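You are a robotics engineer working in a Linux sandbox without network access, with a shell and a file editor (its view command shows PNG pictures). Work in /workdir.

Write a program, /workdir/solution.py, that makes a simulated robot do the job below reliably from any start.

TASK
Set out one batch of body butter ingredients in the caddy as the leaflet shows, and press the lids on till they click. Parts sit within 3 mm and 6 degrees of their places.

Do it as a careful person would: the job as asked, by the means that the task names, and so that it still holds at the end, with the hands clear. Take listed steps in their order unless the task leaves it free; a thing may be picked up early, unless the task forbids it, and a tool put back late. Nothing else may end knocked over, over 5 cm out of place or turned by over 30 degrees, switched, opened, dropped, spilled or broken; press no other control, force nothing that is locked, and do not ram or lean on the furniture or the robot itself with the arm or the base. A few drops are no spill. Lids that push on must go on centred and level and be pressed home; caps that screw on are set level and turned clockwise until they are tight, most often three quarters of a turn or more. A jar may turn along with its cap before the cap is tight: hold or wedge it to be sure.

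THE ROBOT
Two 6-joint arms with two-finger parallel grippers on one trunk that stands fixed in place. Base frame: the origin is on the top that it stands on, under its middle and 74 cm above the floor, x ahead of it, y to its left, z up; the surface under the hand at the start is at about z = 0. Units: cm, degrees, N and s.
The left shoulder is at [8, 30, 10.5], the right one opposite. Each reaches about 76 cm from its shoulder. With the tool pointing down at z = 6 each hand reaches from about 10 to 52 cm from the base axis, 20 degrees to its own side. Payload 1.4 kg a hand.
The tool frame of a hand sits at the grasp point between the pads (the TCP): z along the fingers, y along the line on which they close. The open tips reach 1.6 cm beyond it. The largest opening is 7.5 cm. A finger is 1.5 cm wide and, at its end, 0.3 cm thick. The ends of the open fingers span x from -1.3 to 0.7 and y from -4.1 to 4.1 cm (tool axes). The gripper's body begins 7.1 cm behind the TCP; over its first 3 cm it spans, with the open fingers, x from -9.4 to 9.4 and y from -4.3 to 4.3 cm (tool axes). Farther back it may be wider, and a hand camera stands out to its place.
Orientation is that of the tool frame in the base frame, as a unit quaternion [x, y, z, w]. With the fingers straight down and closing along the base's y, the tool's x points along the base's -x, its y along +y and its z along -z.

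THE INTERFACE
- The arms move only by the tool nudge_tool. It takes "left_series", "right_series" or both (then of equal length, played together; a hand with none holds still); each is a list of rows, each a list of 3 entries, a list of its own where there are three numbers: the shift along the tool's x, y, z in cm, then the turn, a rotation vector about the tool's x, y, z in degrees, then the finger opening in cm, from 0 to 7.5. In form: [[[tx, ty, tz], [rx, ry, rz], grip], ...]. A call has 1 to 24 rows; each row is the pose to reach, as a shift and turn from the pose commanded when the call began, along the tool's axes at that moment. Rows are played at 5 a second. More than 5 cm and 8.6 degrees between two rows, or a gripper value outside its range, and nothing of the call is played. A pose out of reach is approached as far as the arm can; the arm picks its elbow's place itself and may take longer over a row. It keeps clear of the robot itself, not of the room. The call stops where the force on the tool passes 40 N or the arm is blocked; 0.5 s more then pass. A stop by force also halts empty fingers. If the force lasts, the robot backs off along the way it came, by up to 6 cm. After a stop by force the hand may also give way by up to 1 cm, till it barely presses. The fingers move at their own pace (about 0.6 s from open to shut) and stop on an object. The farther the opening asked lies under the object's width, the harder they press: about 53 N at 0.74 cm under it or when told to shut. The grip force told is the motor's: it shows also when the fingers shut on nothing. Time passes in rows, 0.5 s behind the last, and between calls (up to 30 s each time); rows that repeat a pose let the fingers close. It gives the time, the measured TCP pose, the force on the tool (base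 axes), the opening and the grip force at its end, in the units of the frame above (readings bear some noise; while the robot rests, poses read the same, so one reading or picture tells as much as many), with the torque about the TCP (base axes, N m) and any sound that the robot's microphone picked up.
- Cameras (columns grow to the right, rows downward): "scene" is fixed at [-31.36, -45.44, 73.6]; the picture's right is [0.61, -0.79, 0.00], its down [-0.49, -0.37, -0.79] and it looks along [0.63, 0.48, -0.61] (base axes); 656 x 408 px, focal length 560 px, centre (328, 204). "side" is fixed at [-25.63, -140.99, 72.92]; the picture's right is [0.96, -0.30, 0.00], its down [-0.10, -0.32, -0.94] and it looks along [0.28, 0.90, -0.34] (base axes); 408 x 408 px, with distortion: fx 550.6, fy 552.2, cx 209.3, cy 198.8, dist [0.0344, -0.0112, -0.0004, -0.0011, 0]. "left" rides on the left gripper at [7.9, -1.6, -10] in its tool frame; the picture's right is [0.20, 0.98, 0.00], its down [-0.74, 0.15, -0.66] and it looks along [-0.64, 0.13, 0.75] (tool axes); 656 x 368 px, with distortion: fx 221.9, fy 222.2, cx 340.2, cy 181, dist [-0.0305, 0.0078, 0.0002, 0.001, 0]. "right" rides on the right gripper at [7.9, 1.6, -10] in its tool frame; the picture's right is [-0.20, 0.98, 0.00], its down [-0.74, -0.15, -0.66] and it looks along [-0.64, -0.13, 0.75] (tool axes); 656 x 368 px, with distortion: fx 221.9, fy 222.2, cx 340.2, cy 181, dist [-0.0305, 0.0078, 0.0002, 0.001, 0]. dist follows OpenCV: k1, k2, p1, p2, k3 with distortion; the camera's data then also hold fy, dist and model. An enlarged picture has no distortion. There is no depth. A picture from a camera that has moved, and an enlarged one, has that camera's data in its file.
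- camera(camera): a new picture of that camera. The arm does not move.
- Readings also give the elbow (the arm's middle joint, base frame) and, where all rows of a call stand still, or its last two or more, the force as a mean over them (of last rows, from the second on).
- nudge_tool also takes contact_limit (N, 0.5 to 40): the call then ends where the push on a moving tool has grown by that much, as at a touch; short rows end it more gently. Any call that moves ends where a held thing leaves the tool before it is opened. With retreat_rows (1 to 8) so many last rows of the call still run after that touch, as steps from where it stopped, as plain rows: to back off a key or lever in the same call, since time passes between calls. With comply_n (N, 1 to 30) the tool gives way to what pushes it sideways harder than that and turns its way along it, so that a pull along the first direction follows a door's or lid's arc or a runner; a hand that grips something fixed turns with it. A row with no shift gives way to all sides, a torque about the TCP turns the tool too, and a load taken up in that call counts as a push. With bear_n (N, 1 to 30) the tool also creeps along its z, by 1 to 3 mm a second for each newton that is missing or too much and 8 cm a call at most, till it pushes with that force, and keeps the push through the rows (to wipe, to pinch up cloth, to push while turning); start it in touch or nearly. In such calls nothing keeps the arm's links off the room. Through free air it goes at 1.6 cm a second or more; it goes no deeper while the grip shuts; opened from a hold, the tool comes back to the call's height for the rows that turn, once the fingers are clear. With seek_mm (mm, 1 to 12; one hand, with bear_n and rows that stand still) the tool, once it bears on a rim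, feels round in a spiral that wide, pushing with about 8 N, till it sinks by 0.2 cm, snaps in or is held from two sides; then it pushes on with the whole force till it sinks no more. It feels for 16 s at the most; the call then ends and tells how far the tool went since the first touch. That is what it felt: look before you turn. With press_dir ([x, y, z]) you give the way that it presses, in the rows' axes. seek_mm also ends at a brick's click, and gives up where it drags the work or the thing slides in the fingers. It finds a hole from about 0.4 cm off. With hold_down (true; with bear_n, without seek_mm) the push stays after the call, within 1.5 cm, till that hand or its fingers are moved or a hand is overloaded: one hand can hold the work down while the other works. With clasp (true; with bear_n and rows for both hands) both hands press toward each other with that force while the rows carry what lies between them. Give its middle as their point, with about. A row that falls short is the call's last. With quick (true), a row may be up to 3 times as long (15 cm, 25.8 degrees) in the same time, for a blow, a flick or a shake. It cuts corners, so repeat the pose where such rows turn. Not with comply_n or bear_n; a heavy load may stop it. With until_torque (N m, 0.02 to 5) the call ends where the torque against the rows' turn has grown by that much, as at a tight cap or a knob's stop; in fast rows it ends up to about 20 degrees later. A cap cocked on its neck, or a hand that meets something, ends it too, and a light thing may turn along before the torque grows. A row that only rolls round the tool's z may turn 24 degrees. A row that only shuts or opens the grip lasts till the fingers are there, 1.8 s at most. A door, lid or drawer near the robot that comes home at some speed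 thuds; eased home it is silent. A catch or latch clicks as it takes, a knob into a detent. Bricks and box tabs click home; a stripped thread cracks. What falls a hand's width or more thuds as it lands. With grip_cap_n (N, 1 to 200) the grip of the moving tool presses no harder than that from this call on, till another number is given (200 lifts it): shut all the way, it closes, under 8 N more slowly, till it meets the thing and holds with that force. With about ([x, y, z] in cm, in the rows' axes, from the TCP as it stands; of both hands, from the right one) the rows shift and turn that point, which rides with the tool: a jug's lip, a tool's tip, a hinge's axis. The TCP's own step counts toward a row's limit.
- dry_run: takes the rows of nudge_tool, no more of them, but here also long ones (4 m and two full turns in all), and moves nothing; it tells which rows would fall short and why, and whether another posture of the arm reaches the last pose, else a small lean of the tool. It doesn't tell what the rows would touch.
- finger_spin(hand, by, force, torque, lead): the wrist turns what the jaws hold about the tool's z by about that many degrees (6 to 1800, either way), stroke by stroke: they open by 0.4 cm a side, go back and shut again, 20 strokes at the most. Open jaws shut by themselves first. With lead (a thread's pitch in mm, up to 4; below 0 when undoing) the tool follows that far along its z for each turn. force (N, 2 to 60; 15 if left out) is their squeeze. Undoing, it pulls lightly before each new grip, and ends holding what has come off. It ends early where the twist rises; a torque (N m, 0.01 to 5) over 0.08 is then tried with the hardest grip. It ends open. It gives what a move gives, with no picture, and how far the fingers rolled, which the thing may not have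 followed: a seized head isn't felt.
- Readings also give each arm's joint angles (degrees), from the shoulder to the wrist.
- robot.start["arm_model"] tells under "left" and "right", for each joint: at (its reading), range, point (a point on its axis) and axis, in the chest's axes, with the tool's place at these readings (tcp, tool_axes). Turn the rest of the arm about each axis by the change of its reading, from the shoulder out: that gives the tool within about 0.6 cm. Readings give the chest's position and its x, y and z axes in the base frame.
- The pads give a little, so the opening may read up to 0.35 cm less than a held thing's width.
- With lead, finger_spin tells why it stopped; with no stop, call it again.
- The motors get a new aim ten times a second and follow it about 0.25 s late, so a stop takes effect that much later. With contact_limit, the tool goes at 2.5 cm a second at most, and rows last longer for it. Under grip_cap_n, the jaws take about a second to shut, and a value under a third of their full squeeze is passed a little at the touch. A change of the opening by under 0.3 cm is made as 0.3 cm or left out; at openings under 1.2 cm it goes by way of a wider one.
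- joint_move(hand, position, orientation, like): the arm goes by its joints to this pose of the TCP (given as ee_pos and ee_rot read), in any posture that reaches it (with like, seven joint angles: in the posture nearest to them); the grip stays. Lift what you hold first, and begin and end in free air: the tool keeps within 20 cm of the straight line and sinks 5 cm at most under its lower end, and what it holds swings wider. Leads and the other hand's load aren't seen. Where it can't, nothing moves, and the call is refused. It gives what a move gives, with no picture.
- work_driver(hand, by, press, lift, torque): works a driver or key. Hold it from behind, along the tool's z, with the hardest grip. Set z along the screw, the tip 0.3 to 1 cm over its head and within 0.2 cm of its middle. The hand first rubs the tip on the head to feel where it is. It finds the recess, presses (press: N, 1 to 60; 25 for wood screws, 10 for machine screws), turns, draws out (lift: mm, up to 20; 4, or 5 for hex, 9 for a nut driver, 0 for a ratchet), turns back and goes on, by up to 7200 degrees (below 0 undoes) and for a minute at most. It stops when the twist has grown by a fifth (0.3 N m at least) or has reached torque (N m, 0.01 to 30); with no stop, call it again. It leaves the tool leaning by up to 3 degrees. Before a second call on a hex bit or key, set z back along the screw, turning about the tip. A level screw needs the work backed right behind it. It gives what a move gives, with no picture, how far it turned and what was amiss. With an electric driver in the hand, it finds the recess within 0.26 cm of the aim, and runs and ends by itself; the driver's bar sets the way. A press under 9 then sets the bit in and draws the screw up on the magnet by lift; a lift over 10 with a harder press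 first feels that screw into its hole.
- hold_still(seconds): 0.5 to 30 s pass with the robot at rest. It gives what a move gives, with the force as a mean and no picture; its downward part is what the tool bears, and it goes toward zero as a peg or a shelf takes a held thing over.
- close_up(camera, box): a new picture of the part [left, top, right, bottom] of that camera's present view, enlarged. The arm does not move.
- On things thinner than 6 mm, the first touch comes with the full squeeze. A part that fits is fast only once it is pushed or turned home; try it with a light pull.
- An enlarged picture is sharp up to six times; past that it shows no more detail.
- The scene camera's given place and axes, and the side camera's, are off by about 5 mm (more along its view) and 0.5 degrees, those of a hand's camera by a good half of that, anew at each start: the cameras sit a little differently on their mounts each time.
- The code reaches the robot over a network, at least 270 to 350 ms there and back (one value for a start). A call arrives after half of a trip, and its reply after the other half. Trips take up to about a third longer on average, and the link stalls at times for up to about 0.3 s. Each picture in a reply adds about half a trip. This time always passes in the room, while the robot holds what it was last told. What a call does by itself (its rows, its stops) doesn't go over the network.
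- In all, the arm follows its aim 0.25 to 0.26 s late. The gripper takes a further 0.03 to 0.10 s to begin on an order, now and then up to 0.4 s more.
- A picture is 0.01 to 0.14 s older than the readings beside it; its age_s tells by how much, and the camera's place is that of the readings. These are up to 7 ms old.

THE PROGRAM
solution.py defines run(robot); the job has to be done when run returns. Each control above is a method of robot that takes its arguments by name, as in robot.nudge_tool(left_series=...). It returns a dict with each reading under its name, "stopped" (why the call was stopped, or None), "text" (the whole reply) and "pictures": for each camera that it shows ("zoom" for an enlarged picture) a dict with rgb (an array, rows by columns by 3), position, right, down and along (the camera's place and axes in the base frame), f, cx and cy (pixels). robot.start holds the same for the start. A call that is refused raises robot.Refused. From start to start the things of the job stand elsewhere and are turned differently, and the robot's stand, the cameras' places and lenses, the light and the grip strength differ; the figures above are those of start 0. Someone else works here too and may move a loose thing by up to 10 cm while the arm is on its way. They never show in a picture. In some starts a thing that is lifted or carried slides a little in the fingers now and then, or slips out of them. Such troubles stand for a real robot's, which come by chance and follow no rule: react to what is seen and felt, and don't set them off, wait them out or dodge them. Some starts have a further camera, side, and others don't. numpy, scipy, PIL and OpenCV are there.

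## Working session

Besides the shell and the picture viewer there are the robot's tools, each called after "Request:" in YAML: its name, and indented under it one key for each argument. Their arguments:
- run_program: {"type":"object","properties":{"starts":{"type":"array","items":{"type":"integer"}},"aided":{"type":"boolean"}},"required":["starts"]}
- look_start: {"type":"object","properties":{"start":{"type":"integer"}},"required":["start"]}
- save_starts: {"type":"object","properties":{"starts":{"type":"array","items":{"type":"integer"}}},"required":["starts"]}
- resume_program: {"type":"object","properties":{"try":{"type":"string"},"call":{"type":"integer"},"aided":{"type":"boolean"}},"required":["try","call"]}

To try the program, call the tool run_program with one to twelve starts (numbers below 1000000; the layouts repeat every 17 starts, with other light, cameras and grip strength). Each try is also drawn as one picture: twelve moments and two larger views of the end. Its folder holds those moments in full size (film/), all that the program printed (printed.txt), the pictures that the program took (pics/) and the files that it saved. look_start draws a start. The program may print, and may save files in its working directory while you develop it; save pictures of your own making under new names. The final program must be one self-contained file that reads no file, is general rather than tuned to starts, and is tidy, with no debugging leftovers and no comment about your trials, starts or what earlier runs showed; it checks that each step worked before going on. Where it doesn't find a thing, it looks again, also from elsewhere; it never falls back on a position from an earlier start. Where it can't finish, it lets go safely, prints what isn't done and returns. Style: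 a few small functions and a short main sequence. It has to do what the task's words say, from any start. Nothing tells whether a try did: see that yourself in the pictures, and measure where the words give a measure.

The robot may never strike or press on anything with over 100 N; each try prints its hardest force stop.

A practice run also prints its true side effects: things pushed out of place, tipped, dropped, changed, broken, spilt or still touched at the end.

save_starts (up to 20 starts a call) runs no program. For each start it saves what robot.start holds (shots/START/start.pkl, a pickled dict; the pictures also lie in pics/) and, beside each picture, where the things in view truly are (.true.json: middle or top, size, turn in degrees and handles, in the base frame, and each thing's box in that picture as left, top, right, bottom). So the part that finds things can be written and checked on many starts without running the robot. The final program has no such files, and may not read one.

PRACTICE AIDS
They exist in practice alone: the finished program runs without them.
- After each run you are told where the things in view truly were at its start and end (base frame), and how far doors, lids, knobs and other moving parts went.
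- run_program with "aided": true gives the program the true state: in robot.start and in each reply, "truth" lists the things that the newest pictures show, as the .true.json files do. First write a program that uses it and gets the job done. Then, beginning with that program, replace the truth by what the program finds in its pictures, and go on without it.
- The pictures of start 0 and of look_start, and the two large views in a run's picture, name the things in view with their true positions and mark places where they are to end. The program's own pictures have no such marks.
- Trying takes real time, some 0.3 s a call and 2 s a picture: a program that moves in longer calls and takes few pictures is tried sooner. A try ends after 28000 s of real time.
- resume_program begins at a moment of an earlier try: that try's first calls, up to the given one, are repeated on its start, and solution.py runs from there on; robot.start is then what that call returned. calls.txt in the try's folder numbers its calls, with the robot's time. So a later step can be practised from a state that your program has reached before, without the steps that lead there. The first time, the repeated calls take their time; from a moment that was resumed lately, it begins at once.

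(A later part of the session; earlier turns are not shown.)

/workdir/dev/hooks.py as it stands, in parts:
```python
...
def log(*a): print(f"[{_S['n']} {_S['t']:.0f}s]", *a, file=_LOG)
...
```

Request:
run_program:
  starts: [137,138,139,140,142,146,150,151]
  aided: true

```text
start 137: the program ran to its end; ended at 907 s after 556 calls; force stops 0; side effects: none; picture: runs/016_start137/film.png
truly, at the start (base frame, cm): ingredient caddy middle [35.6, -1.0, 2.3], turned -90.0 degrees; small glass pot middle [42.6, -20.5, 2.9], turned -90.0 degrees; small glass pot middle [33.6, -20.5, 2.9], turned -90.0 degrees; small glass pot middle [15.7, -22.5, 2.7], turned 86.0 degrees; beeswax disc middle [29.0, 16.2, 1.8], turned -139.0 degrees; shea butter disc middle [44.1, 19.0, 1.8], turned -90.0 degrees; shea butter disc middle [29.1, 26.5, 1.8], turned -90.0 degrees; coconut oil disc middle [15.4, 18.6, 1.4], turned -114.0 degrees; coconut oil disc middle [36.7, 28.1, 1.8], turned 22.0 degrees; lavender vial middle [17.2, -12.8, 4.5], turned -122.0 degrees; tea tree vial middle [25.3, 0.0, 4.5], turned 124.0 degrees; pot lid middle [49.0, -31.0, 1.5], turned 13.0 degrees; pot lid middle [39.3, -31.1, 1.7], turned -58.0 degrees; pot lid middle [24.5, -31.2, 1.7], turned -111.0 degrees; cocoa butter disc middle [44.1, 26.5, 1.8], turned -90.0 degrees; cocoa butter disc middle [36.6, 19.0, 1.8], turned -90.0 degrees
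truly, at the end (base frame, cm): ingredient caddy middle [35.6, -1.0, 2.3], turned -90.0 degrees; small glass pot middle [39.2, 7.2, 4.1], turned -41.0 degrees; small glass pot middle [39.3, -0.9, 4.1], turned -59.0 degrees; small glass pot middle [39.3, -9.3, 4.1], turned 5.0 degrees; beeswax disc middle [39.2, 7.0, 3.4], turned -161.0 degrees; shea butter disc middle [39.3, -1.0, 4.9], turned -127.0 degrees; shea butter disc middle [39.4, -0.8, 3.4], turned -161.0 degrees; coconut oil disc middle [39.4, -9.4, 4.9], turned 127.0 degrees; coconut oil disc middle [39.3, -9.2, 3.4], turned -27.0 degrees; lavender vial middle [17.2, -12.8, 4.5], turned -122.0 degrees; tea tree vial middle [25.3, 0.0, 4.5], turned 124.0 degrees; pot lid middle [22.5, 20.3, 1.7], turned 62.0 degrees; pot lid middle [39.3, -0.9, 5.8], turned -7.0 degrees; pot lid middle [39.3, -9.3, 5.8], turned -21.0 degrees; guest towel middle [29.6, -50.3, 1.9], its own corners [[24.0, -39.4, 0.3], [22.4, -53.2, 1.9], [18.6, -61.2, 0.7], [31.4, -40.6, 5.0]], 33% lying open; cocoa butter disc middle [36.6, 19.0, 1.8], turned -90.0 degrees
Looking again, as the shea butter did not come along.
Looking again, as the shea butter did not come along.
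Looking again, as the lid does not go in.
Not in the caddy: lid, lavender, tea tree

start 138: the program ran to its end; ended at 526 s after 259 calls; force stops 0; side effects: none; picture: runs/016_start138/film.png
truly, at the start (base frame, cm): ingredient caddy middle [35.6, -1.0, 2.3], turned -90.0 degrees; small glass pot middle [42.6, -20.5, 2.9], turned -90.0 degrees; small glass pot middle [33.6, -20.5, 2.9], turned -90.0 degrees; small glass pot middle [10.1, -17.8, 1.9], turned 91.0 degrees; beeswax disc middle [28.6, 20.5, 1.8], turned 83.0 degrees; shea butter disc middle [43.2, 19.3, 1.8], turned 33.0 degrees; shea butter disc middle [30.3, 27.9, 1.8], turned -101.0 degrees; coconut oil disc middle [10.4, 13.0, 0.8], turned 42.0 degrees; coconut oil disc middle [36.6, 26.5, 1.8], turned -90.0 degrees; lavender vial middle [24.0, -12.6, 4.5], turned -32.0 degrees; tea tree vial middle [10.7, -9.7, 3.5], turned 57.0 degrees; pot lid middle [48.2, -33.6, 1.3], turned 124.0 degrees; pot lid middle [33.6, -29.3, 1.7], turned -90.0 degrees; pot lid middle [26.3, -33.7, 1.7], turned -79.0 degrees; cocoa butter disc middle [44.1, 26.5, 1.8], turned -90.0 degrees; cocoa butter disc middle [36.6, 19.0, 1.8], turned -90.0 degrees
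truly, at the end (base frame, cm): ingredient caddy middle [35.6, -1.0, 2.3], turned -90.0 degrees; small glass pot middle [39.2, -0.9, 4.1], turned -67.0 degrees; small glass pot middle [39.1, -9.2, 4.1], turned -80.0 degrees; small glass pot middle [22.5, -3.7, 2.9], turned 141.0 degrees; beeswax disc middle [28.6, 20.5, 1.8], turned 83.0 degrees; shea butter disc middle [43.2, 19.3, 1.8], turned 33.0 degrees; shea butter disc middle [30.3, 27.9, 1.8], turned -101.0 degrees; coconut oil disc middle [10.4, 13.0, 0.8], turned 42.0 degrees; coconut oil disc middle [36.6, 26.5, 1.8], turned -90.0 degrees; lavender vial middle [24.0, -12.6, 4.5], turned -32.0 degrees; tea tree vial middle [10.7, -9.7, 3.5], turned 57.0 degrees; pot lid middle [48.2, -33.6, 1.3], turned 124.0 degrees; pot lid middle [33.6, -29.3, 1.7], turned -90.0 degrees; pot lid middle [26.3, -33.7, 1.7], turned -79.0 degrees; guest towel middle [29.6, -50.3, 1.9], its own corners [[24.0, -39.4, 0.3], [22.4, -53.2, 1.9], [18.6, -61.2, 0.7], [31.4, -40.6, 5.0]], 33% lying open; cocoa butter disc middle [36.6, 19.0, 1.8], turned -90.0 degrees
Looking again, as the arm was stopped on its way.
Looking again, as the fingers do not get round the pot.
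Looking again, as the caddy is not where it was.
Not in the caddy: pot, beeswax, shea butter, shea butter, coconut oil, coconut oil, lid, lid, lid, lavender, tea tree

start 139: the program ran to its end; ended at 591 s after 306 calls; force stops 0; side effects: none; picture: runs/016_start139/film.png
truly, at the start (base frame, cm): ingredient caddy middle [36.8, 1.4, 2.3], turned 92.0 degrees; small glass pot middle [42.6, -20.5, 2.9], turned -90.0 degrees; small glass pot middle [34.3, -18.2, 2.9], turned 23.0 degrees; small glass pot middle [24.4, -33.2, 2.9], turned 16.0 degrees; beeswax disc middle [36.2, 32.8, 1.4], turned -177.0 degrees; shea butter disc middle [41.9, 18.4, 1.8], turned 107.0 degrees; shea butter disc middle [29.9, 32.5, 1.6], turned 91.0 degrees; coconut oil disc middle [18.3, 21.8, 1.8], turned 30.0 degrees; coconut oil disc middle [29.0, 22.2, 1.8], turned 26.0 degrees; lavender vial middle [17.6, -11.8, 4.5], turned 126.0 degrees; tea tree vial middle [23.0, -2.1, 4.5], turned -13.0 degrees; pot lid middle [44.7, -27.6, 1.7], turned -178.0 degrees; pot lid middle [35.5, -29.3, 1.7], turned 150.0 degrees; pot lid middle [17.4, -22.0, 1.7], turned -42.0 degrees; cocoa butter disc middle [44.1, 26.5, 1.8], turned -90.0 degrees; cocoa butter disc middle [36.6, 19.0, 1.8], turned -90.0 degrees
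truly, at the end (base frame, cm): ingredient caddy middle [36.8, 1.4, 2.3], turned 93.0 degrees; small glass pot middle [33.3, 1.2, 4.1], turned -37.0 degrees; small glass pot middle [32.9, 9.5, 4.1], turned 66.0 degrees; small glass pot middle [33.7, -6.9, 4.1], turned 98.0 degrees; beeswax disc middle [33.6, -6.8, 3.4], turned 71.0 degrees; shea butter disc middle [27.5, -22.1, 1.8], turned 33.0 degrees; shea butter disc middle [29.9, 32.5, 1.6], turned 91.0 degrees; coconut oil disc middle [18.3, 21.8, 1.8], turned 30.0 degrees; coconut oil disc middle [29.0, 22.2, 1.8], turned 26.0 degrees; lavender vial middle [17.6, -11.8, 4.5], turned 126.0 degrees; tea tree vial middle [23.0, -2.1, 4.5], turned -13.0 degrees; pot lid middle [44.7, -27.6, 1.7], turned -178.0 degrees; pot lid middle [35.5, -29.3, 1.7], turned 150.0 degrees; pot lid middle [17.4, -22.0, 1.7], turned -42.0 degrees; guest towel middle [29.6, -50.3, 1.9], its own corners [[24.0, -39.4, 0.3], [22.4, -53.2, 1.9], [18.6, -61.2, 0.7], [31.4, -40.6, 5.0]], 33% lying open; cocoa butter disc middle [36.6, 19.0, 1.8], turned -90.0 degrees
Looking again, as the caddy is not where it was.
Looking again, as the caddy is not where it was.
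Looking again, as the shea butter did not come along.
Not in the caddy: shea butter, shea butter, coconut oil, coconut oil, lid, lid, lid, lavender, tea tree

start 140: the program ran to its end; ended at 831 s after 480 calls; force stops 0; side effects: none; picture: runs/016_start140/film.png
truly, at the start (base frame, cm): ingredient caddy middle [35.6, 29.0, 2.3], turned -90.0 degrees; small glass pot middle [44.5, 8.6, 2.9], turned -157.0 degrees; small glass pot middle [33.6, 9.5, 2.9], turned -90.0 degrees; small glass pot middle [15.4, 6.3, 2.6], turned -56.0 degrees; beeswax disc middle [43.8, 63.1, 1.3], turned -23.0 degrees; shea butter disc middle [44.1, 49.0, 1.8], turned -90.0 degrees; shea butter disc middle [30.6, 55.9, 1.8], turned -177.0 degrees; coconut oil disc middle [10.5, 50.7, 0.8], turned 179.0 degrees; coconut oil disc middle [28.7, 49.4, 1.8], turned -93.0 degrees; lavender vial middle [13.1, 20.3, 1.5], turned -88.0 degrees; tea tree vial middle [12.7, 15.5, 1.5], turned 85.0 degrees; pot lid middle [45.6, -4.7, 1.5], turned -58.0 degrees; pot lid middle [35.2, -1.9, 1.7], turned -76.0 degrees; pot lid middle [26.7, 6.4, 1.7], turned -174.0 degrees; guest towel middle [29.6, -20.3, 1.9], its own corners [[24.0, -9.4, 0.3], [22.4, -23.2, 1.9], [18.6, -31.2, 0.7], [31.4, -10.6, 5.0]], 33% lying open; clove vial middle [21.6, 37.5, 4.5], turned -90.0 degrees
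truly, at the end (base frame, cm): ingredient caddy middle [35.6, 29.0, 2.3], turned -90.0 degrees; small glass pot middle [32.4, 28.2, 5.4], turned -142.0 degrees; small glass pot middle [39.3, 37.3, 4.1], turned -59.0 degrees; small glass pot middle [39.4, 20.7, 4.1], turned 97.0 degrees; beeswax disc middle [39.3, 37.4, 3.4], turned -95.0 degrees; shea butter disc middle [32.6, 28.2, 6.2], turned -135.0 degrees; shea butter disc middle [32.6, 28.2, 4.7], turned 113.0 degrees; coconut oil disc middle [39.2, 20.7, 4.9], turned 79.0 degrees; coconut oil disc middle [39.4, 20.6, 3.4], turned -120.0 degrees; lavender vial middle [13.1, 20.3, 1.5], turned -88.0 degrees; tea tree vial middle [12.7, 15.5, 1.5], turned 85.0 degrees; pot lid middle [32.5, 28.2, 7.2], turned -18.0 degrees; pot lid middle [39.4, 37.3, 5.9], turned -28.0 degrees; pot lid middle [39.4, 20.7, 5.8], turned -156.0 degrees; clove vial middle [21.6, 37.5, 4.5], turned -90.0 degrees; green prep board middle [32.6, 29.0, 0.5], turned -90.0 degrees
Looking again, as the pot is not where it was.
Looking again, as there is no room for the hand.
Looking again, as something is in the way.
Not in the caddy: lavender, tea tree

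start 142: the program ran to its end; ended at 800 s after 462 calls; force stops 0; side effects: none; picture: runs/016_start142/film.png
truly, at the start (base frame, cm): ingredient caddy middle [35.6, -1.0, 2.3], turned -90.0 degrees; small glass pot middle [45.6, -18.2, 2.9], turned 90.0 degrees; small glass pot middle [33.6, -18.5, 2.9], turned 176.0 degrees; small glass pot middle [24.1, -22.9, 2.9], turned 127.0 degrees; beeswax disc middle [29.1, 19.0, 1.8], turned -90.0 degrees; shea butter disc middle [46.4, 3.6, 1.8], turned 174.0 degrees; shea butter disc middle [29.1, 31.0, 1.8], turned 8.0 degrees; coconut oil disc middle [8.4, 15.3, 0.8], turned 86.0 degrees; coconut oil disc middle [31.3, 25.1, 1.8], turned -53.0 degrees; lavender vial middle [10.8, -13.6, 1.5], turned 89.0 degrees; tea tree vial middle [22.0, -12.9, 4.5], turned 39.0 degrees; pot lid middle [46.3, -34.5, 1.4], turned 43.0 degrees; pot lid middle [32.6, -26.4, 1.7], turned 12.0 degrees; pot lid middle [16.5, -33.7, 1.3], turned -150.0 degrees; cocoa butter disc middle [44.1, 26.5, 1.8], turned -90.0 degrees; cocoa butter disc middle [36.6, 19.0, 1.8], turned -90.0 degrees
truly, at the end (base frame, cm): ingredient caddy middle [31.4, -5.2, 2.3], turned -75.0 degrees; small glass pot middle [32.7, 3.7, 4.1], turned 97.0 degrees; small glass pot middle [34.9, -4.4, 4.8], turned -148.0 degrees; small glass pot middle [37.1, -12.1, 4.1], turned 165.0 degrees; beeswax disc middle [32.6, 3.8, 3.4], turned -138.0 degrees; shea butter disc middle [35.1, -4.7, 5.4], turned -165.0 degrees; shea butter disc middle [35.0, -4.2, 4.0], turned -52.0 degrees; coconut oil disc middle [36.9, -12.0, 3.4], turned 34.0 degrees; coconut oil disc middle [37.0, -12.0, 4.9], turned -67.0 degrees; lavender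 vial middle [10.8, -13.6, 1.5], turned 89.0 degrees; tea tree vial middle [22.0, -12.9, 4.5], turned 39.0 degrees; pot lid middle [34.2, 2.2, 6.0], turned 38.0 degrees; pot lid middle [35.2, -4.9, 6.3], turned 80.0 degrees; pot lid middle [16.5, -33.7, 1.3], turned -150.0 degrees; guest towel middle [29.6, -50.3, 1.9], its own corners [[24.0, -39.4, 0.3], [22.4, -53.2, 1.9], [18.6, -61.2, 0.7], [31.4, -40.6, 5.0]], 33% lying open; cocoa butter disc middle [36.6, 19.0, 1.8], turned -90.0 degrees
Looking again, as the caddy is not where it was.
Looking again, as something is in the way.
Looking again, as something is in the way.
Not in the caddy: lid, lid, lavender, tea tree

start 146: the program ran to its end; ended at 383 s after 177 calls; force stops 0; side effects: none; picture: runs/016_start146/film.png
truly, at the start (base frame, cm): ingredient caddy middle [35.6, 4.0, 2.3], turned -90.0 degrees; small glass pot middle [42.6, -15.5, 2.9], turned -90.0 degrees; small glass pot middle [31.9, -14.0, 2.9], turned -50.0 degrees; small glass pot middle [25.3, -26.1, 2.9], turned 104.0 degrees; beeswax disc middle [29.1, 24.0, 1.8], turned -90.0 degrees; shea butter disc middle [44.1, 24.0, 1.8], turned -90.0 degrees; shea butter disc middle [29.3, 35.9, 1.8], turned -152.0 degrees; coconut oil disc middle [12.7, 24.1, 0.8], turned -95.0 degrees; coconut oil disc middle [38.8, 36.2, 1.8], turned 178.0 degrees; lavender vial middle [7.8, -4.6, 3.5], turned -118.0 degrees; tea tree vial middle [22.6, -9.7, 4.5], turned 103.0 degrees; pot lid middle [40.7, -29.5, 1.5], turned 6.0 degrees; pot lid middle [33.6, -24.3, 1.7], turned -90.0 degrees; pot lid middle [15.8, -27.4, 1.3], turned 31.0 degrees; cocoa butter disc middle [44.1, 31.5, 1.8], turned -90.0 degrees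; cocoa butter disc middle [36.6, 24.0, 1.8], turned -90.0 degrees
truly, at the end (base frame, cm): ingredient caddy middle [35.6, 4.0, 2.3], turned -90.0 degrees; small glass pot middle [42.6, -15.5, 2.9], turned -90.0 degrees; small glass pot middle [31.9, -14.0, 2.9], turned -50.0 degrees; small glass pot middle [25.3, -26.1, 2.9], turned 104.0 degrees; beeswax disc middle [29.1, 24.0, 1.8], turned -90.0 degrees; shea butter disc middle [44.1, 24.0, 1.8], turned -90.0 degrees; shea butter disc middle [29.3, 35.9, 1.8], turned -152.0 degrees; coconut oil disc middle [12.7, 24.1, 0.8], turned -95.0 degrees; coconut oil disc middle [38.8, 36.2, 1.8], turned 178.0 degrees; lavender vial middle [7.8, -4.6, 3.5], turned -118.0 degrees; tea tree vial middle [22.6, -9.7, 4.5], turned 103.0 degrees; pot lid middle [40.7, -29.5, 1.5], turned 6.0 degrees; pot lid middle [33.6, -24.3, 1.7], turned -90.0 degrees; pot lid middle [15.8, -27.4, 1.3], turned 31.0 degrees; guest towel middle [29.6, -45.3, 1.9], its own corners [[24.0, -34.4, 0.3], [22.4, -48.2, 1.9], [18.6, -56.2, 0.7], [31.4, -35.6, 5.0]], 33% lying open; cocoa butter disc middle [36.6, 24.0, 1.8], turned -90.0 degrees
Looking again, as the pot did not come along.
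Looking again, as the pot did not come along.
Looking again, as the pot did not come along.
Not in the caddy: pot, pot, pot, beeswax, shea butter, shea butter, coconut oil, coconut oil, lid, lid, lid, lavender, tea tree

start 150: the program ran to its end; ended at 1019 s after 583 calls; force stops 0; side effects: none; picture: runs/016_start150/film.png
truly, at the start (base frame, cm): ingredient caddy middle [35.6, 9.0, 2.3], turned -90.0 degrees; small glass pot middle [42.6, -10.5, 2.9], turned -90.0 degrees; small glass pot middle [31.5, -8.3, 2.9], turned -22.0 degrees; small glass pot middle [17.1, -23.9, 3.0], turned 11.0 degrees; beeswax disc middle [29.1, 29.0, 1.8], turned -90.0 degrees; shea butter disc middle [44.1, 29.0, 1.8], turned -90.0 degrees; shea butter disc middle [30.5, 38.6, 1.8], turned 103.0 degrees; coconut oil disc middle [15.5, 24.1, 1.4], turned -63.0 degrees; coconut oil disc middle [42.1, 42.9, 1.4], turned 75.0 degrees; lavender vial middle [23.5, 3.6, 4.5], turned -65.0 degrees; tea tree vial middle [21.6, 9.0, 4.5], turned -90.0 degrees; pot lid middle [47.4, -21.2, 1.7], turned 59.0 degrees; pot lid middle [34.9, -24.5, 1.5], turned -178.0 degrees; pot lid middle [19.5, -9.2, 1.7], turned -60.0 degrees; cocoa butter disc middle [36.6, 29.0, 1.8], turned -90.0 degrees; cocoa butter disc middle [44.1, 36.5, 1.8], turned -90.0 degrees
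truly, at the end (base frame, cm): ingredient caddy middle [35.6, 9.0, 2.3], turned -90.0 degrees; small glass pot middle [35.3, 3.5, 5.4], turned -59.0 degrees; small glass pot middle [39.3, 17.1, 4.1], turned -5.0 degrees; small glass pot middle [39.3, 0.8, 4.1], turned 60.0 degrees; beeswax disc middle [39.2, 17.2, 4.3], turned -103.0 degrees; shea butter disc middle [35.3, 3.7, 6.2], turned -117.0 degrees; shea butter disc middle [35.3, 3.7, 4.7], turned 48.0 degrees; coconut oil disc middle [39.3, 1.0, 4.9], turned 136.0 degrees; coconut oil disc middle [39.4, 1.0, 3.4], turned -45.0 degrees; lavender vial middle [27.3, 29.9, 4.5], turned -4.0 degrees; tea tree vial middle [31.5, -0.4, 5.7], turned -130.0 degrees; pot lid middle [39.3, 0.8, 5.8], turned 88.0 degrees; pot lid middle [35.3, 3.6, 7.2], turned -67.0 degrees; pot lid middle [39.3, 17.1, 5.8], turned -9.0 degrees; guest towel middle [29.6, -40.3, 1.9], its own corners [[24.0, -29.4, 0.3], [22.4, -43.2, 1.9], [18.6, -51.2, 0.7], [31.4, -30.6, 5.0]], 33% lying open; clove vial middle [21.6, 17.5, 4.5], turned -90.0 degrees
Looking again, as the caddy is not where it was.
Looking again, as the caddy is not where it was.
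Looking again, as the caddy is not where it was.
Not in the caddy: lavender

start 151: the program ran to its end; ended at 645 s after 332 calls; force stops 0; side effects: none; picture: runs/016_start151/film.png
truly, at the start (base frame, cm): ingredient caddy middle [35.6, 9.0, 2.3], turned -90.0 degrees; small glass pot middle [42.5, -9.4, 2.9], turned 39.0 degrees; small glass pot middle [33.6, -10.5, 2.9], turned -90.0 degrees; small glass pot middle [10.4, -8.1, 1.9], turned -176.0 degrees; beeswax disc middle [29.1, 29.0, 1.8], turned -90.0 degrees; shea butter disc middle [43.9, 27.5, 1.8], turned -102.0 degrees; shea butter disc middle [43.0, 43.0, 1.4], turned -103.0 degrees; coconut oil disc middle [16.0, 30.0, 1.5], turned 89.0 degrees; coconut oil disc middle [29.5, 37.8, 1.8], turned -2.0 degrees; lavender vial middle [20.8, -3.6, 4.5], turned -70.0 degrees; tea tree vial middle [21.6, 7.4, 4.5], turned -22.0 degrees; pot lid middle [48.4, -23.8, 1.3], turned -5.0 degrees; pot lid middle [40.5, -18.3, 1.7], turned -108.0 degrees; pot lid middle [28.5, -21.4, 1.7], turned 105.0 degrees; cocoa butter disc middle [36.6, 29.0, 1.8], turned -90.0 degrees; cocoa butter disc middle [44.1, 36.5, 1.8], turned -90.0 degrees
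truly, at the end (base frame, cm): ingredient caddy middle [35.6, 9.0, 2.3], turned -90.0 degrees; small glass pot middle [39.2, 0.8, 4.1], turned 57.0 degrees; small glass pot middle [39.2, 17.3, 4.1], turned -30.0 degrees; small glass pot middle [39.1, 9.1, 4.1], turned -105.0 degrees; beeswax disc middle [39.3, 17.3, 3.4], turned -110.0 degrees; shea butter disc middle [39.1, 9.0, 3.4], turned -133.0 degrees; shea butter disc middle [39.1, 9.1, 4.9], turned 149.0 degrees; coconut oil disc middle [15.9, 30.0, 1.5], turned 89.0 degrees; coconut oil disc middle [39.3, 0.8, 3.4], turned -73.0 degrees; lavender vial middle [20.8, -3.6, 4.5], turned -70.0 degrees; tea tree vial middle [21.6, 7.4, 4.5], turned -22.0 degrees; pot lid middle [48.4, -23.8, 1.3], turned -5.0 degrees; pot lid middle [40.5, -18.3, 1.7], turned -108.0 degrees; pot lid middle [28.5, -21.4, 1.7], turned 105.0 degrees; guest towel middle [29.6, -40.3, 1.9], its own corners [[24.0, -29.4, 0.3], [22.4, -43.2, 1.9], [18.6, -51.2, 0.7], [31.4, -30.6, 5.0]], 33% lying open; clove vial middle [21.6, 17.5, 4.5], turned -90.0 degrees
Looking again, as something is in the way.
Looking again, as something is in the way.
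Looking again, as something is in the way.
Not in the caddy: coconut oil, lid, lid, lid, lavender, tea tree
```

```bash
cd /workdir/dev; cat > tr.sh <<'E'
#!/bin/bash
# usage: tr.sh run-glob [lines before]
for d in /workdir/runs/$1*; do echo "== $(basename $d) $(tail -1 $d/log.txt)"; grep -B${2:-3} -E 'TROUBLE|Traceback' $d/log.txt | grep -v '^--' | cut -c1-${3:-230}; done
E
chmod +x tr.sh; ./tr.sh 016 2
```

```text
== 016_start137 [556 907s] END real 975s cpu 67s
[215 327s]    sight/pick shea butter 0.83 [44.24 19.    1.63] moved [-0.03 -0.12 -0.13] 0deg err [ 0.14  0.   -0.17] tilt 1/0
[216 330s]   lower done [43.85 19.16  2.99] open 5.21 0.16927452316189986
[217 334s] TROUBLE the shea butter did not come along
[262 433s]   lower done [41.05 20.17  2.94] open 5.3 0.23168212281669817
[266 440s]   ! nudge_tool {} stopped: stopped in row 4 (left hand): the held thing left the tool; the commanded pose is now the measured one [] [-0.9, 0.3, -0.5] [41.34, 20.12, 7.32] 2.2
[266 440s] TROUBLE the shea butter did not come along
== 016_start138 [259 525s] END real 507s cpu 56s
[45 103s]   pick done [ 42.25 -20.1    8.61] open 4.46 
[46 105s]   ! nudge_tool {} stopped: stopped in row 5 (right hand): the held thing left the tool; the commanded pose is now the measured one ['heard: thud'] [-0.4, 0.9, -0.4] [40.41, -15.25, 15.84] 2.92
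[46 105s] TROUBLE the arm was stopped on its way
[130 264s]   ! nudge_tool {'contact_limit': 10} stopped:  ["left hand out of reach, approached as far as the arm can: row 1 (row 1: the arm would meet the robot's body; short by 0.5 cm and 0.0 degrees)"] [0.1, 0.6, 0.7] [9.36, -18
[130 264s]   lower done [  9.99 -17.78   7.09] open 6.19 2.562801428132937
[130 264s] TROUBLE the fingers do not get round the pot
[216 431s]   ! nudge_tool {} stopped:  ['left hand out of reach, approached as far as the arm can: row 1 (row 1: the arm would meet the other arm; short by 1.0 cm and 0.0 degrees)'] [-0.4, 3.5, -1.6] [9.27, -18.83, 11.26] 4.54
[217 431s]    caddy share 0.00 seen 0.00 [35.52 -0.68  3.5 ] yaw -90.3 tilt 0.0
[217 431s] TROUBLE the caddy is not where it was
== 016_start139 [306 590s] END real 590s cpu 59s
[157 268s]   lower done [33.38  1.15  9.12] open 3.53 0.0981822485317725
[158 268s]    caddy share 0.78 seen 0.75 [37.26  1.41  3.66] yaw 92.2 tilt 0.9
[158 268s] TROUBLE the caddy is not where it was
[216 396s]   lower done [33.12  1.43  9.45] open 3.5 0.36367768304750864
[217 396s]    caddy share 0.77 seen 0.76 [36.97  1.5   3.75] yaw 92.3 tilt 0.7
[217 396s] TROUBLE the caddy is not where it was
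[265 508s]   lower done [ 26.99 -22.03   3.1 ] open 5.12 0.11945391830242856
[267 514s]   ! nudge_tool {} stopped: stopped in row 3 (right hand): the held thing left the tool; the commanded pose is now the measured one [] [0.1, 1.0, -0.4] [27.12, -21.89, 7.02] 0.0
[267 514s] TROUBLE the shea butter did not come along
== 016_start140 [480 830s] END real 884s cpu 72s
[62 124s] PLAN pot [33.62  9.49  3.03] left lean 10 cost 1.1 -> [8.2 3.6 0.6]
[64 128s]    sight/pick pot 0.03 [34.35  9.2   3.3 ] moved [ 0.74 -0.29  0.27] 6deg err [-7.85  0.8   0.4 ] tilt 5/0
[64 128s] TROUBLE the pot is not where it was
[150 291s] PLAN beeswax [44.12 63.22  1.39] left lean 30 cost 2.5 -> [-8.2   3.6  -0.15]
[152 296s]    sight/pick beeswax 0.73 [44.38 63.21  1.63] moved [ 0.25 -0.01  0.24] 3deg err [0.58 0.11 0.33] tilt 22/23
[152 296s] TROUBLE there is no room for the hand
[443 758s]   ! nudge_tool {'contact_limit': 10} stopped:  ["left hand out of reach, approached as far as the arm can: row 6 (row 6: the arm would meet the robot's body; short by 1.5 cm and 0.0 degrees)"] [-0.5, -0.7, 0.8] [12.83, 
[443 758s]   lower done [12.42 21.17  6.22] open 4.49 1.4367666018332963
[443 758s] TROUBLE something is in the way
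== 016_start142 [462 800s] END real 884s cpu 63s
[342 544s]   ! nudge_tool {'bear_n': 30, 'press_dir': [0.5307472393738674, -0.0068271861315242445, 0.8475026592445266]} stopped:  [] [3.7, 5.5, 17.0] [40.56, 8.55, 6.43] 0.0
[344 546s]    caddy share 0.22 seen 0.44 [35.26 -0.7   3.79] yaw -89.8 tilt 0.2
[344 546s] TROUBLE the caddy is not where it was
[384 630s]   ! nudge_tool {'contact_limit': 10} stopped:  ["right hand out of reach, approached as far as the arm can: row 4 (row 4: the arm would meet the robot's body; short by 0.8 cm and 2.0 degrees)"] [-1.2, 0.3, 0.6] [15.64, 
[384 630s]   lower done [ 15.77 -33.59  13.31] open 6.91 7.928042408045695
[384 630s] TROUBLE something is in the way
[425 724s]   ! nudge_tool {'contact_limit': 10} stopped:  ["right hand out of reach, approached as far as the arm can: row 4 (row 4: the arm would meet the robot's body; short by 1.9 cm and 2.0 degrees)"] [-0.1, -0.7, 0.4] [16.27,
[425 724s]   lower done [ 15.64 -34.13  10.36] open 6.91 5.258804229671497
[425 724s] TROUBLE something is in the way
== 016_start146 [177 383s] END real 346s cpu 50s
[41 93s]    sight/pick pot 0.69 [ 42.51 -15.77   3.12] moved [0.04 0.12 0.05] 0deg err [-0.09 -0.27  0.22] tilt 0/0
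[42 96s]   lower done [ 42.11 -15.91   4.74] open 6.21 0.2542726196005042
[45 103s] TROUBLE the pot did not come along
[89 197s]    sight/pick pot 0.71 [ 25.53 -26.86   2.95] moved [0.08 0.09 0.  ] 0deg err [ 0.23 -0.76  0.05] tilt 1/0
[90 200s]   lower done [ 25.35 -26.8    4.62] open 6.18 0.21169547143255388
[92 206s] TROUBLE the pot did not come along
[136 300s]    sight/pick pot 0.66 [ 31.85 -14.54   2.99] moved [-0.06  0.19 -0.04] 0deg err [-0.05 -0.54  0.09] tilt 0/0
[137 303s]   lower done [ 31.62 -14.59   4.81] open 6.21 0.09499964717153535
[138 308s] TROUBLE the pot did not come along
== 016_start150 [583 1019s] END real 1051s cpu 68s
[405 651s]   pick done [23.64  3.75  9.94] open 2.81 
[407 655s]    caddy share 0.76 seen 1.00 [35.63  9.12  3.45] yaw -90.1 tilt 0.5
[407 655s] TROUBLE the caddy is not where it was
[458 766s]   pick done [27.01 29.87  9.59] open 2.81 
[460 770s]    caddy share 0.76 seen 1.00 [35.47  9.    3.51] yaw -90.3 tilt 0.5
[460 770s] TROUBLE the caddy is not where it was
[539 926s]   pick done [21.83 29.63  9.9 ] open 2.81 
[541 930s]    caddy share 0.79 seen 1.00 [35.52  9.1   3.49] yaw -90.1 tilt 0.5
[541 930s] TROUBLE the caddy is not where it was
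== 016_start151 [332 645s] END real 634s cpu 65s
[213 373s]   ! nudge_tool {'contact_limit': 10} stopped:  ["left hand out of reach, approached as far as the arm can: row 5 (row 5: the arm would meet the robot's body; short by 1.6 cm and 5.0 degrees)"] [-0.2, -0.7, 1.0] [15.77, 
[213 373s]   lower done [15.94 29.88  8.41] open 5.22 2.871009928251195
[213 373s] TROUBLE something is in the way
[254 470s]   ! nudge_tool {'contact_limit': 10} stopped:  ["left hand out of reach, approached as far as the arm can: row 4 (row 4: the arm would meet the robot's body; short by 0.6 cm and 2.0 degrees)"] [0.2, 1.0, 0.6] [15.5, 29.
[254 470s]   lower done [15.64 29.83  9.24] open 5.1 3.7420511951605526
[254 470s] TROUBLE something is in the way
[295 567s]   ! nudge_tool {'contact_limit': 10} stopped:  ["left hand out of reach, approached as far as the arm can: row 4 (row 4: the arm would meet the robot's body; short by 1.2 cm and 4.0 degrees)"] [0.0, 0.8, 0.5] [15.73, 30
[295 567s]   lower done [15.84 29.92  9.63] open 5.1 4.117198705501794
[295 567s] TROUBLE something is in the way
```

```bash
cd /workdir/runs; cat 016_start140/printed.txt | head -20; grep -E 'PLAN|sits_right|!|insert done' 016_start140/log.txt | cut -c1-190 | head -60
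```

```text
Looking again, as the pot is not where it was.
Looking again, as there is no room for the hand.
Looking again, as something is in the way.
Not in the caddy: lavender, tea tree
[36 75s] PLAN pot [44.5   8.59  2.95] left lean 20 cost 0.9 -> [0.  3.6 0.6]
[58 121s]   insert done [39.2  28.9   5.99] open 4.52 
[62 124s]    sight/sits_right pot 0.57 [39.4  28.95  4.18] moved [0.01 0.06 0.04] 1deg err [ 0.2  -0.05  0.08] tilt 0/0
[62 124s] PLAN pot [33.62  9.49  3.03] left lean 10 cost 1.1 -> [8.2 3.6 0.6]
[101 202s] PLAN pot [42.01  8.31  2.99] left lean 20 cost 1.1 -> [-8.2  3.6  0.6]
[123 247s]   insert done [39.25 37.02  5.86] open 4.52 
[127 250s]    sight/sits_right pot 0.61 [39.53 37.11  4.17] moved [ 0.03 -0.02  0.09] 1deg err [ 0.23 -0.09  0.07] tilt 0/0
[127 250s] PLAN pot [15.49  6.37  2.87] left lean 20 cost 1.8 -> [8.2 3.6 0.6]
[146 288s]   insert done [39.14 20.53  5.75] open 4.52 
[150 291s]    sight/sits_right pot 0.59 [39.32 20.55  4.27] moved [ 0.02 -0.1   0.09] 1deg err [ 0.02 -0.15  0.17] tilt 0/0
[150 291s] PLAN beeswax [44.12 63.22  1.39] left lean 30 cost 2.5 -> [-8.2   3.6  -0.15]
[189 371s] PLAN beeswax [43.94 62.94  1.58] left lean 50 cost 4.3 -> ('spot', array([22.4 , 56.  ,  2.56]), array([0.38, 0.38, 0.85]))
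[201 409s]   ! nudge_tool {'contact_limit': 6} stopped: stopped in row 7 (left hand): touch [] [-0.5, 0.4, 0.8] [22.65, 54.46, 3.36] 3.51
[203 412s] PLAN beeswax [22.4  56.    1.75] left lean 20 cost 0.9 -> [-8.2   3.6  -0.15]
[221 439s]   insert done [39.02 37.13  7.99] open 3.47 
[225 442s]    sight/sits_right beeswax 0.70 [39.34 37.25  3.37] moved [-0.16  0.14  0.05] 1deg err [ 0.24 -0.05 -0.03] tilt 1/0
[226 442s]    sight/sits_right pot 0.60 [39.46 37.16  4.16] moved [-0.04  0.05  0.08] 1deg err [ 0.26 -0.04  0.06] tilt 0/0
[226 442s] PLAN shea butter [30.82 56.1   1.84] left lean 10 cost 1.0 -> [ 0.    3.6  -0.15]
[243 471s]   insert done [38.96 28.97  7.88] open 3.55 
[247 474s]    sight/sits_right shea butter 0.72 [39.1  29.02  3.45] moved [-0.21 -0.01  0.08] 1deg err [0.1  0.02 0.05] tilt 0/0
[248 474s]    sight/sits_right pot 0.62 [39.28 29.03  4.19] moved [-0.04  0.    0.06] 1deg err [0.08 0.03 0.09] tilt 0/0
[248 474s] PLAN shea butter [44.28 49.1   1.81] left lean 20 cost 1.1 -> [0.   3.6  1.35]
[274 510s]   insert done [39.02 28.84  7.88] open 3.51 
[278 513s]    sight/sits_right shea butter 0.51 [39.15 29.11  4.93] moved [-0.21  0.03  0.06] 1deg err [0.15 0.01 0.03] tilt 1/0
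[279 513s]    sight/sits_right pot 0.60 [39.31 29.13  4.19] moved [-0.05  0.05  0.07] 1deg err [0.11 0.03 0.09] tilt 0/0
[279 513s] PLAN coconut oil [28.84 49.47  1.85] left lean 20 cost 0.9 -> [ 8.2   3.6  -0.15]
[301 547s]   insert done [38.98 20.68  7.96] open 3.55 
[305 550s]    sight/sits_right coconut oil 0.70 [39.42 20.6   3.48] moved [ 0.05 -0.07  0.11] 1deg err [0.12 0.   0.08] tilt 1/0
[306 550s]    sight/sits_right pot 0.60 [39.41 20.74  4.21] moved [0.03 0.06 0.09] 1deg err [ 0.11 -0.06  0.11] tilt 1/0
[306 550s] PLAN coconut oil [10.63 50.95  0.85] left lean 10 cost 1.0 -> [8.2  3.6  1.35]
[323 582s]   insert done [39.03 20.67  7.94] open 3.51 
[327 585s]    sight/sits_right coconut oil 0.63 [39.1  20.64  5.12] moved [-0.22 -0.05  0.2 ] 4deg err [ 0.   -0.06  0.22] tilt 4/0
[328 585s]    sight/sits_right pot 0.60 [39.33 20.68  4.24] moved [ 0.02 -0.01  0.08] 1deg err [ 0.03 -0.02  0.14] tilt 1/0
[328 585s] PLAN lid [26.68  6.43  1.75] left lean 20 cost 0.9 -> [8.2 3.6 2.3]
[351 620s]   ! nudge_tool {'contact_limit': 8} stopped: stopped in row 5 (left hand): touch [] [1.3, 0.5, 1.0] [39.18, 21.36, 7.09] 5.15
[364 634s]   ! nudge_tool {'contact_limit': 8} stopped: stopped in row 6 (left hand): touch [] [0.4, 0.4, 0.6] [39.11, 21.38, 7.02] 5.15
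[373 643s]   insert done [39.11 20.7   7.2 ] open 5.15 
[377 646s]    sight/sits_right lid 0.77 [39.18 20.65  5.95] moved [-0.2   0.05  0.09] 1deg err [-0.02 -0.15  0.05] tilt 1/0
[380 651s]   ! nudge_tool {'contact_limit': 8} stopped: stopped in row 5 (left hand): touch [] [-0.4, 0.4, -0.1] [39.09, 21.41, 7.64] 0.0
[381 654s]   ! nudge_tool {'bear_n': 30, 'press_dir': [0.3928331283420338, 0.006407244536159842, 0.9195874512489092]} stopped:  ['heard: snap'] [-9.5, 2.9, 26.5] [39.13, 21.53, 6.96] 0.0
[382 656s] PLAN lid [35.13 -1.93  1.94] left lean 20 cost 1.1 -> [-8.2  3.6  2.3]
[399 684s]   insert done [39.38 37.16  7.37] open 5.15 
[403 687s]    sight/sits_right lid 0.81 [39.44 37.18  5.85] moved [-0.03 -0.01  0.09] 1deg err [ 0.14 -0.02 -0.05] tilt 0/0
[408 696s]   ! nudge_tool {'contact_limit': 8} stopped: stopped in row 6 (left hand): touch ['heard: snap'] [-0.7, -0.2, -1.1] [38.57, 36.87, 7.73] 0.0
[409 699s]   ! nudge_tool {'bear_n': 30, 'press_dir': [0.3303508624040846, 0.001151505446701835, 0.9438575007616795]} stopped:  [] [-8.4, -1.1, 26.6] [38.69, 37.0, 7.15] 0.0
[410 701s] PLAN lid [45.44 -4.79  1.37] left lean 40 cost 1.8 -> [0.  3.6 2.3]
[430 734s]   insert done [39.2  28.94  7.46] open 5.15 
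[434 736s]    sight/sits_right lid 0.53 [39.51 29.16  5.84] moved [0.07 0.02 0.05] 1deg err [ 0.21  0.06 -0.06] tilt 1/0
[437 741s]   ! nudge_tool {'contact_limit': 8} stopped:  ['heard: snap'] [-2.6, -0.2, 3.7] [39.01, 29.39, 6.86] 0.0
[438 745s]   ! nudge_tool {'bear_n': 30, 'press_dir': [0.6877562177604924, 0.008988861170935773, 0.7258860690953035]} stopped:  [] [-0.1, -0.7, 16.0] [43.3, 29.35, 4.44] 0.0
[439 746s] PLAN lavender [13.18 20.34  1.59] left lean -90 cost 6.6 -> ('spot', array([22.4 ,  8.  ,  2.54]), array([-0.71,  0.71,  0.04]))
[440 751s]   ! nudge_tool {} stopped:  ['left hand out of reach, approached as far as the arm can: row 9 (row 9: joint 4 at its end (1 is at the shoulder); short by 1.0 cm and 1.0 degrees)']
[443 758s]   ! nudge_tool {'contact_limit': 10} stopped:  ["left hand out of reach, approached as far as the arm can: row 6 (row 6: the arm would meet the robot's body; short by 1.5 cm and 0
```

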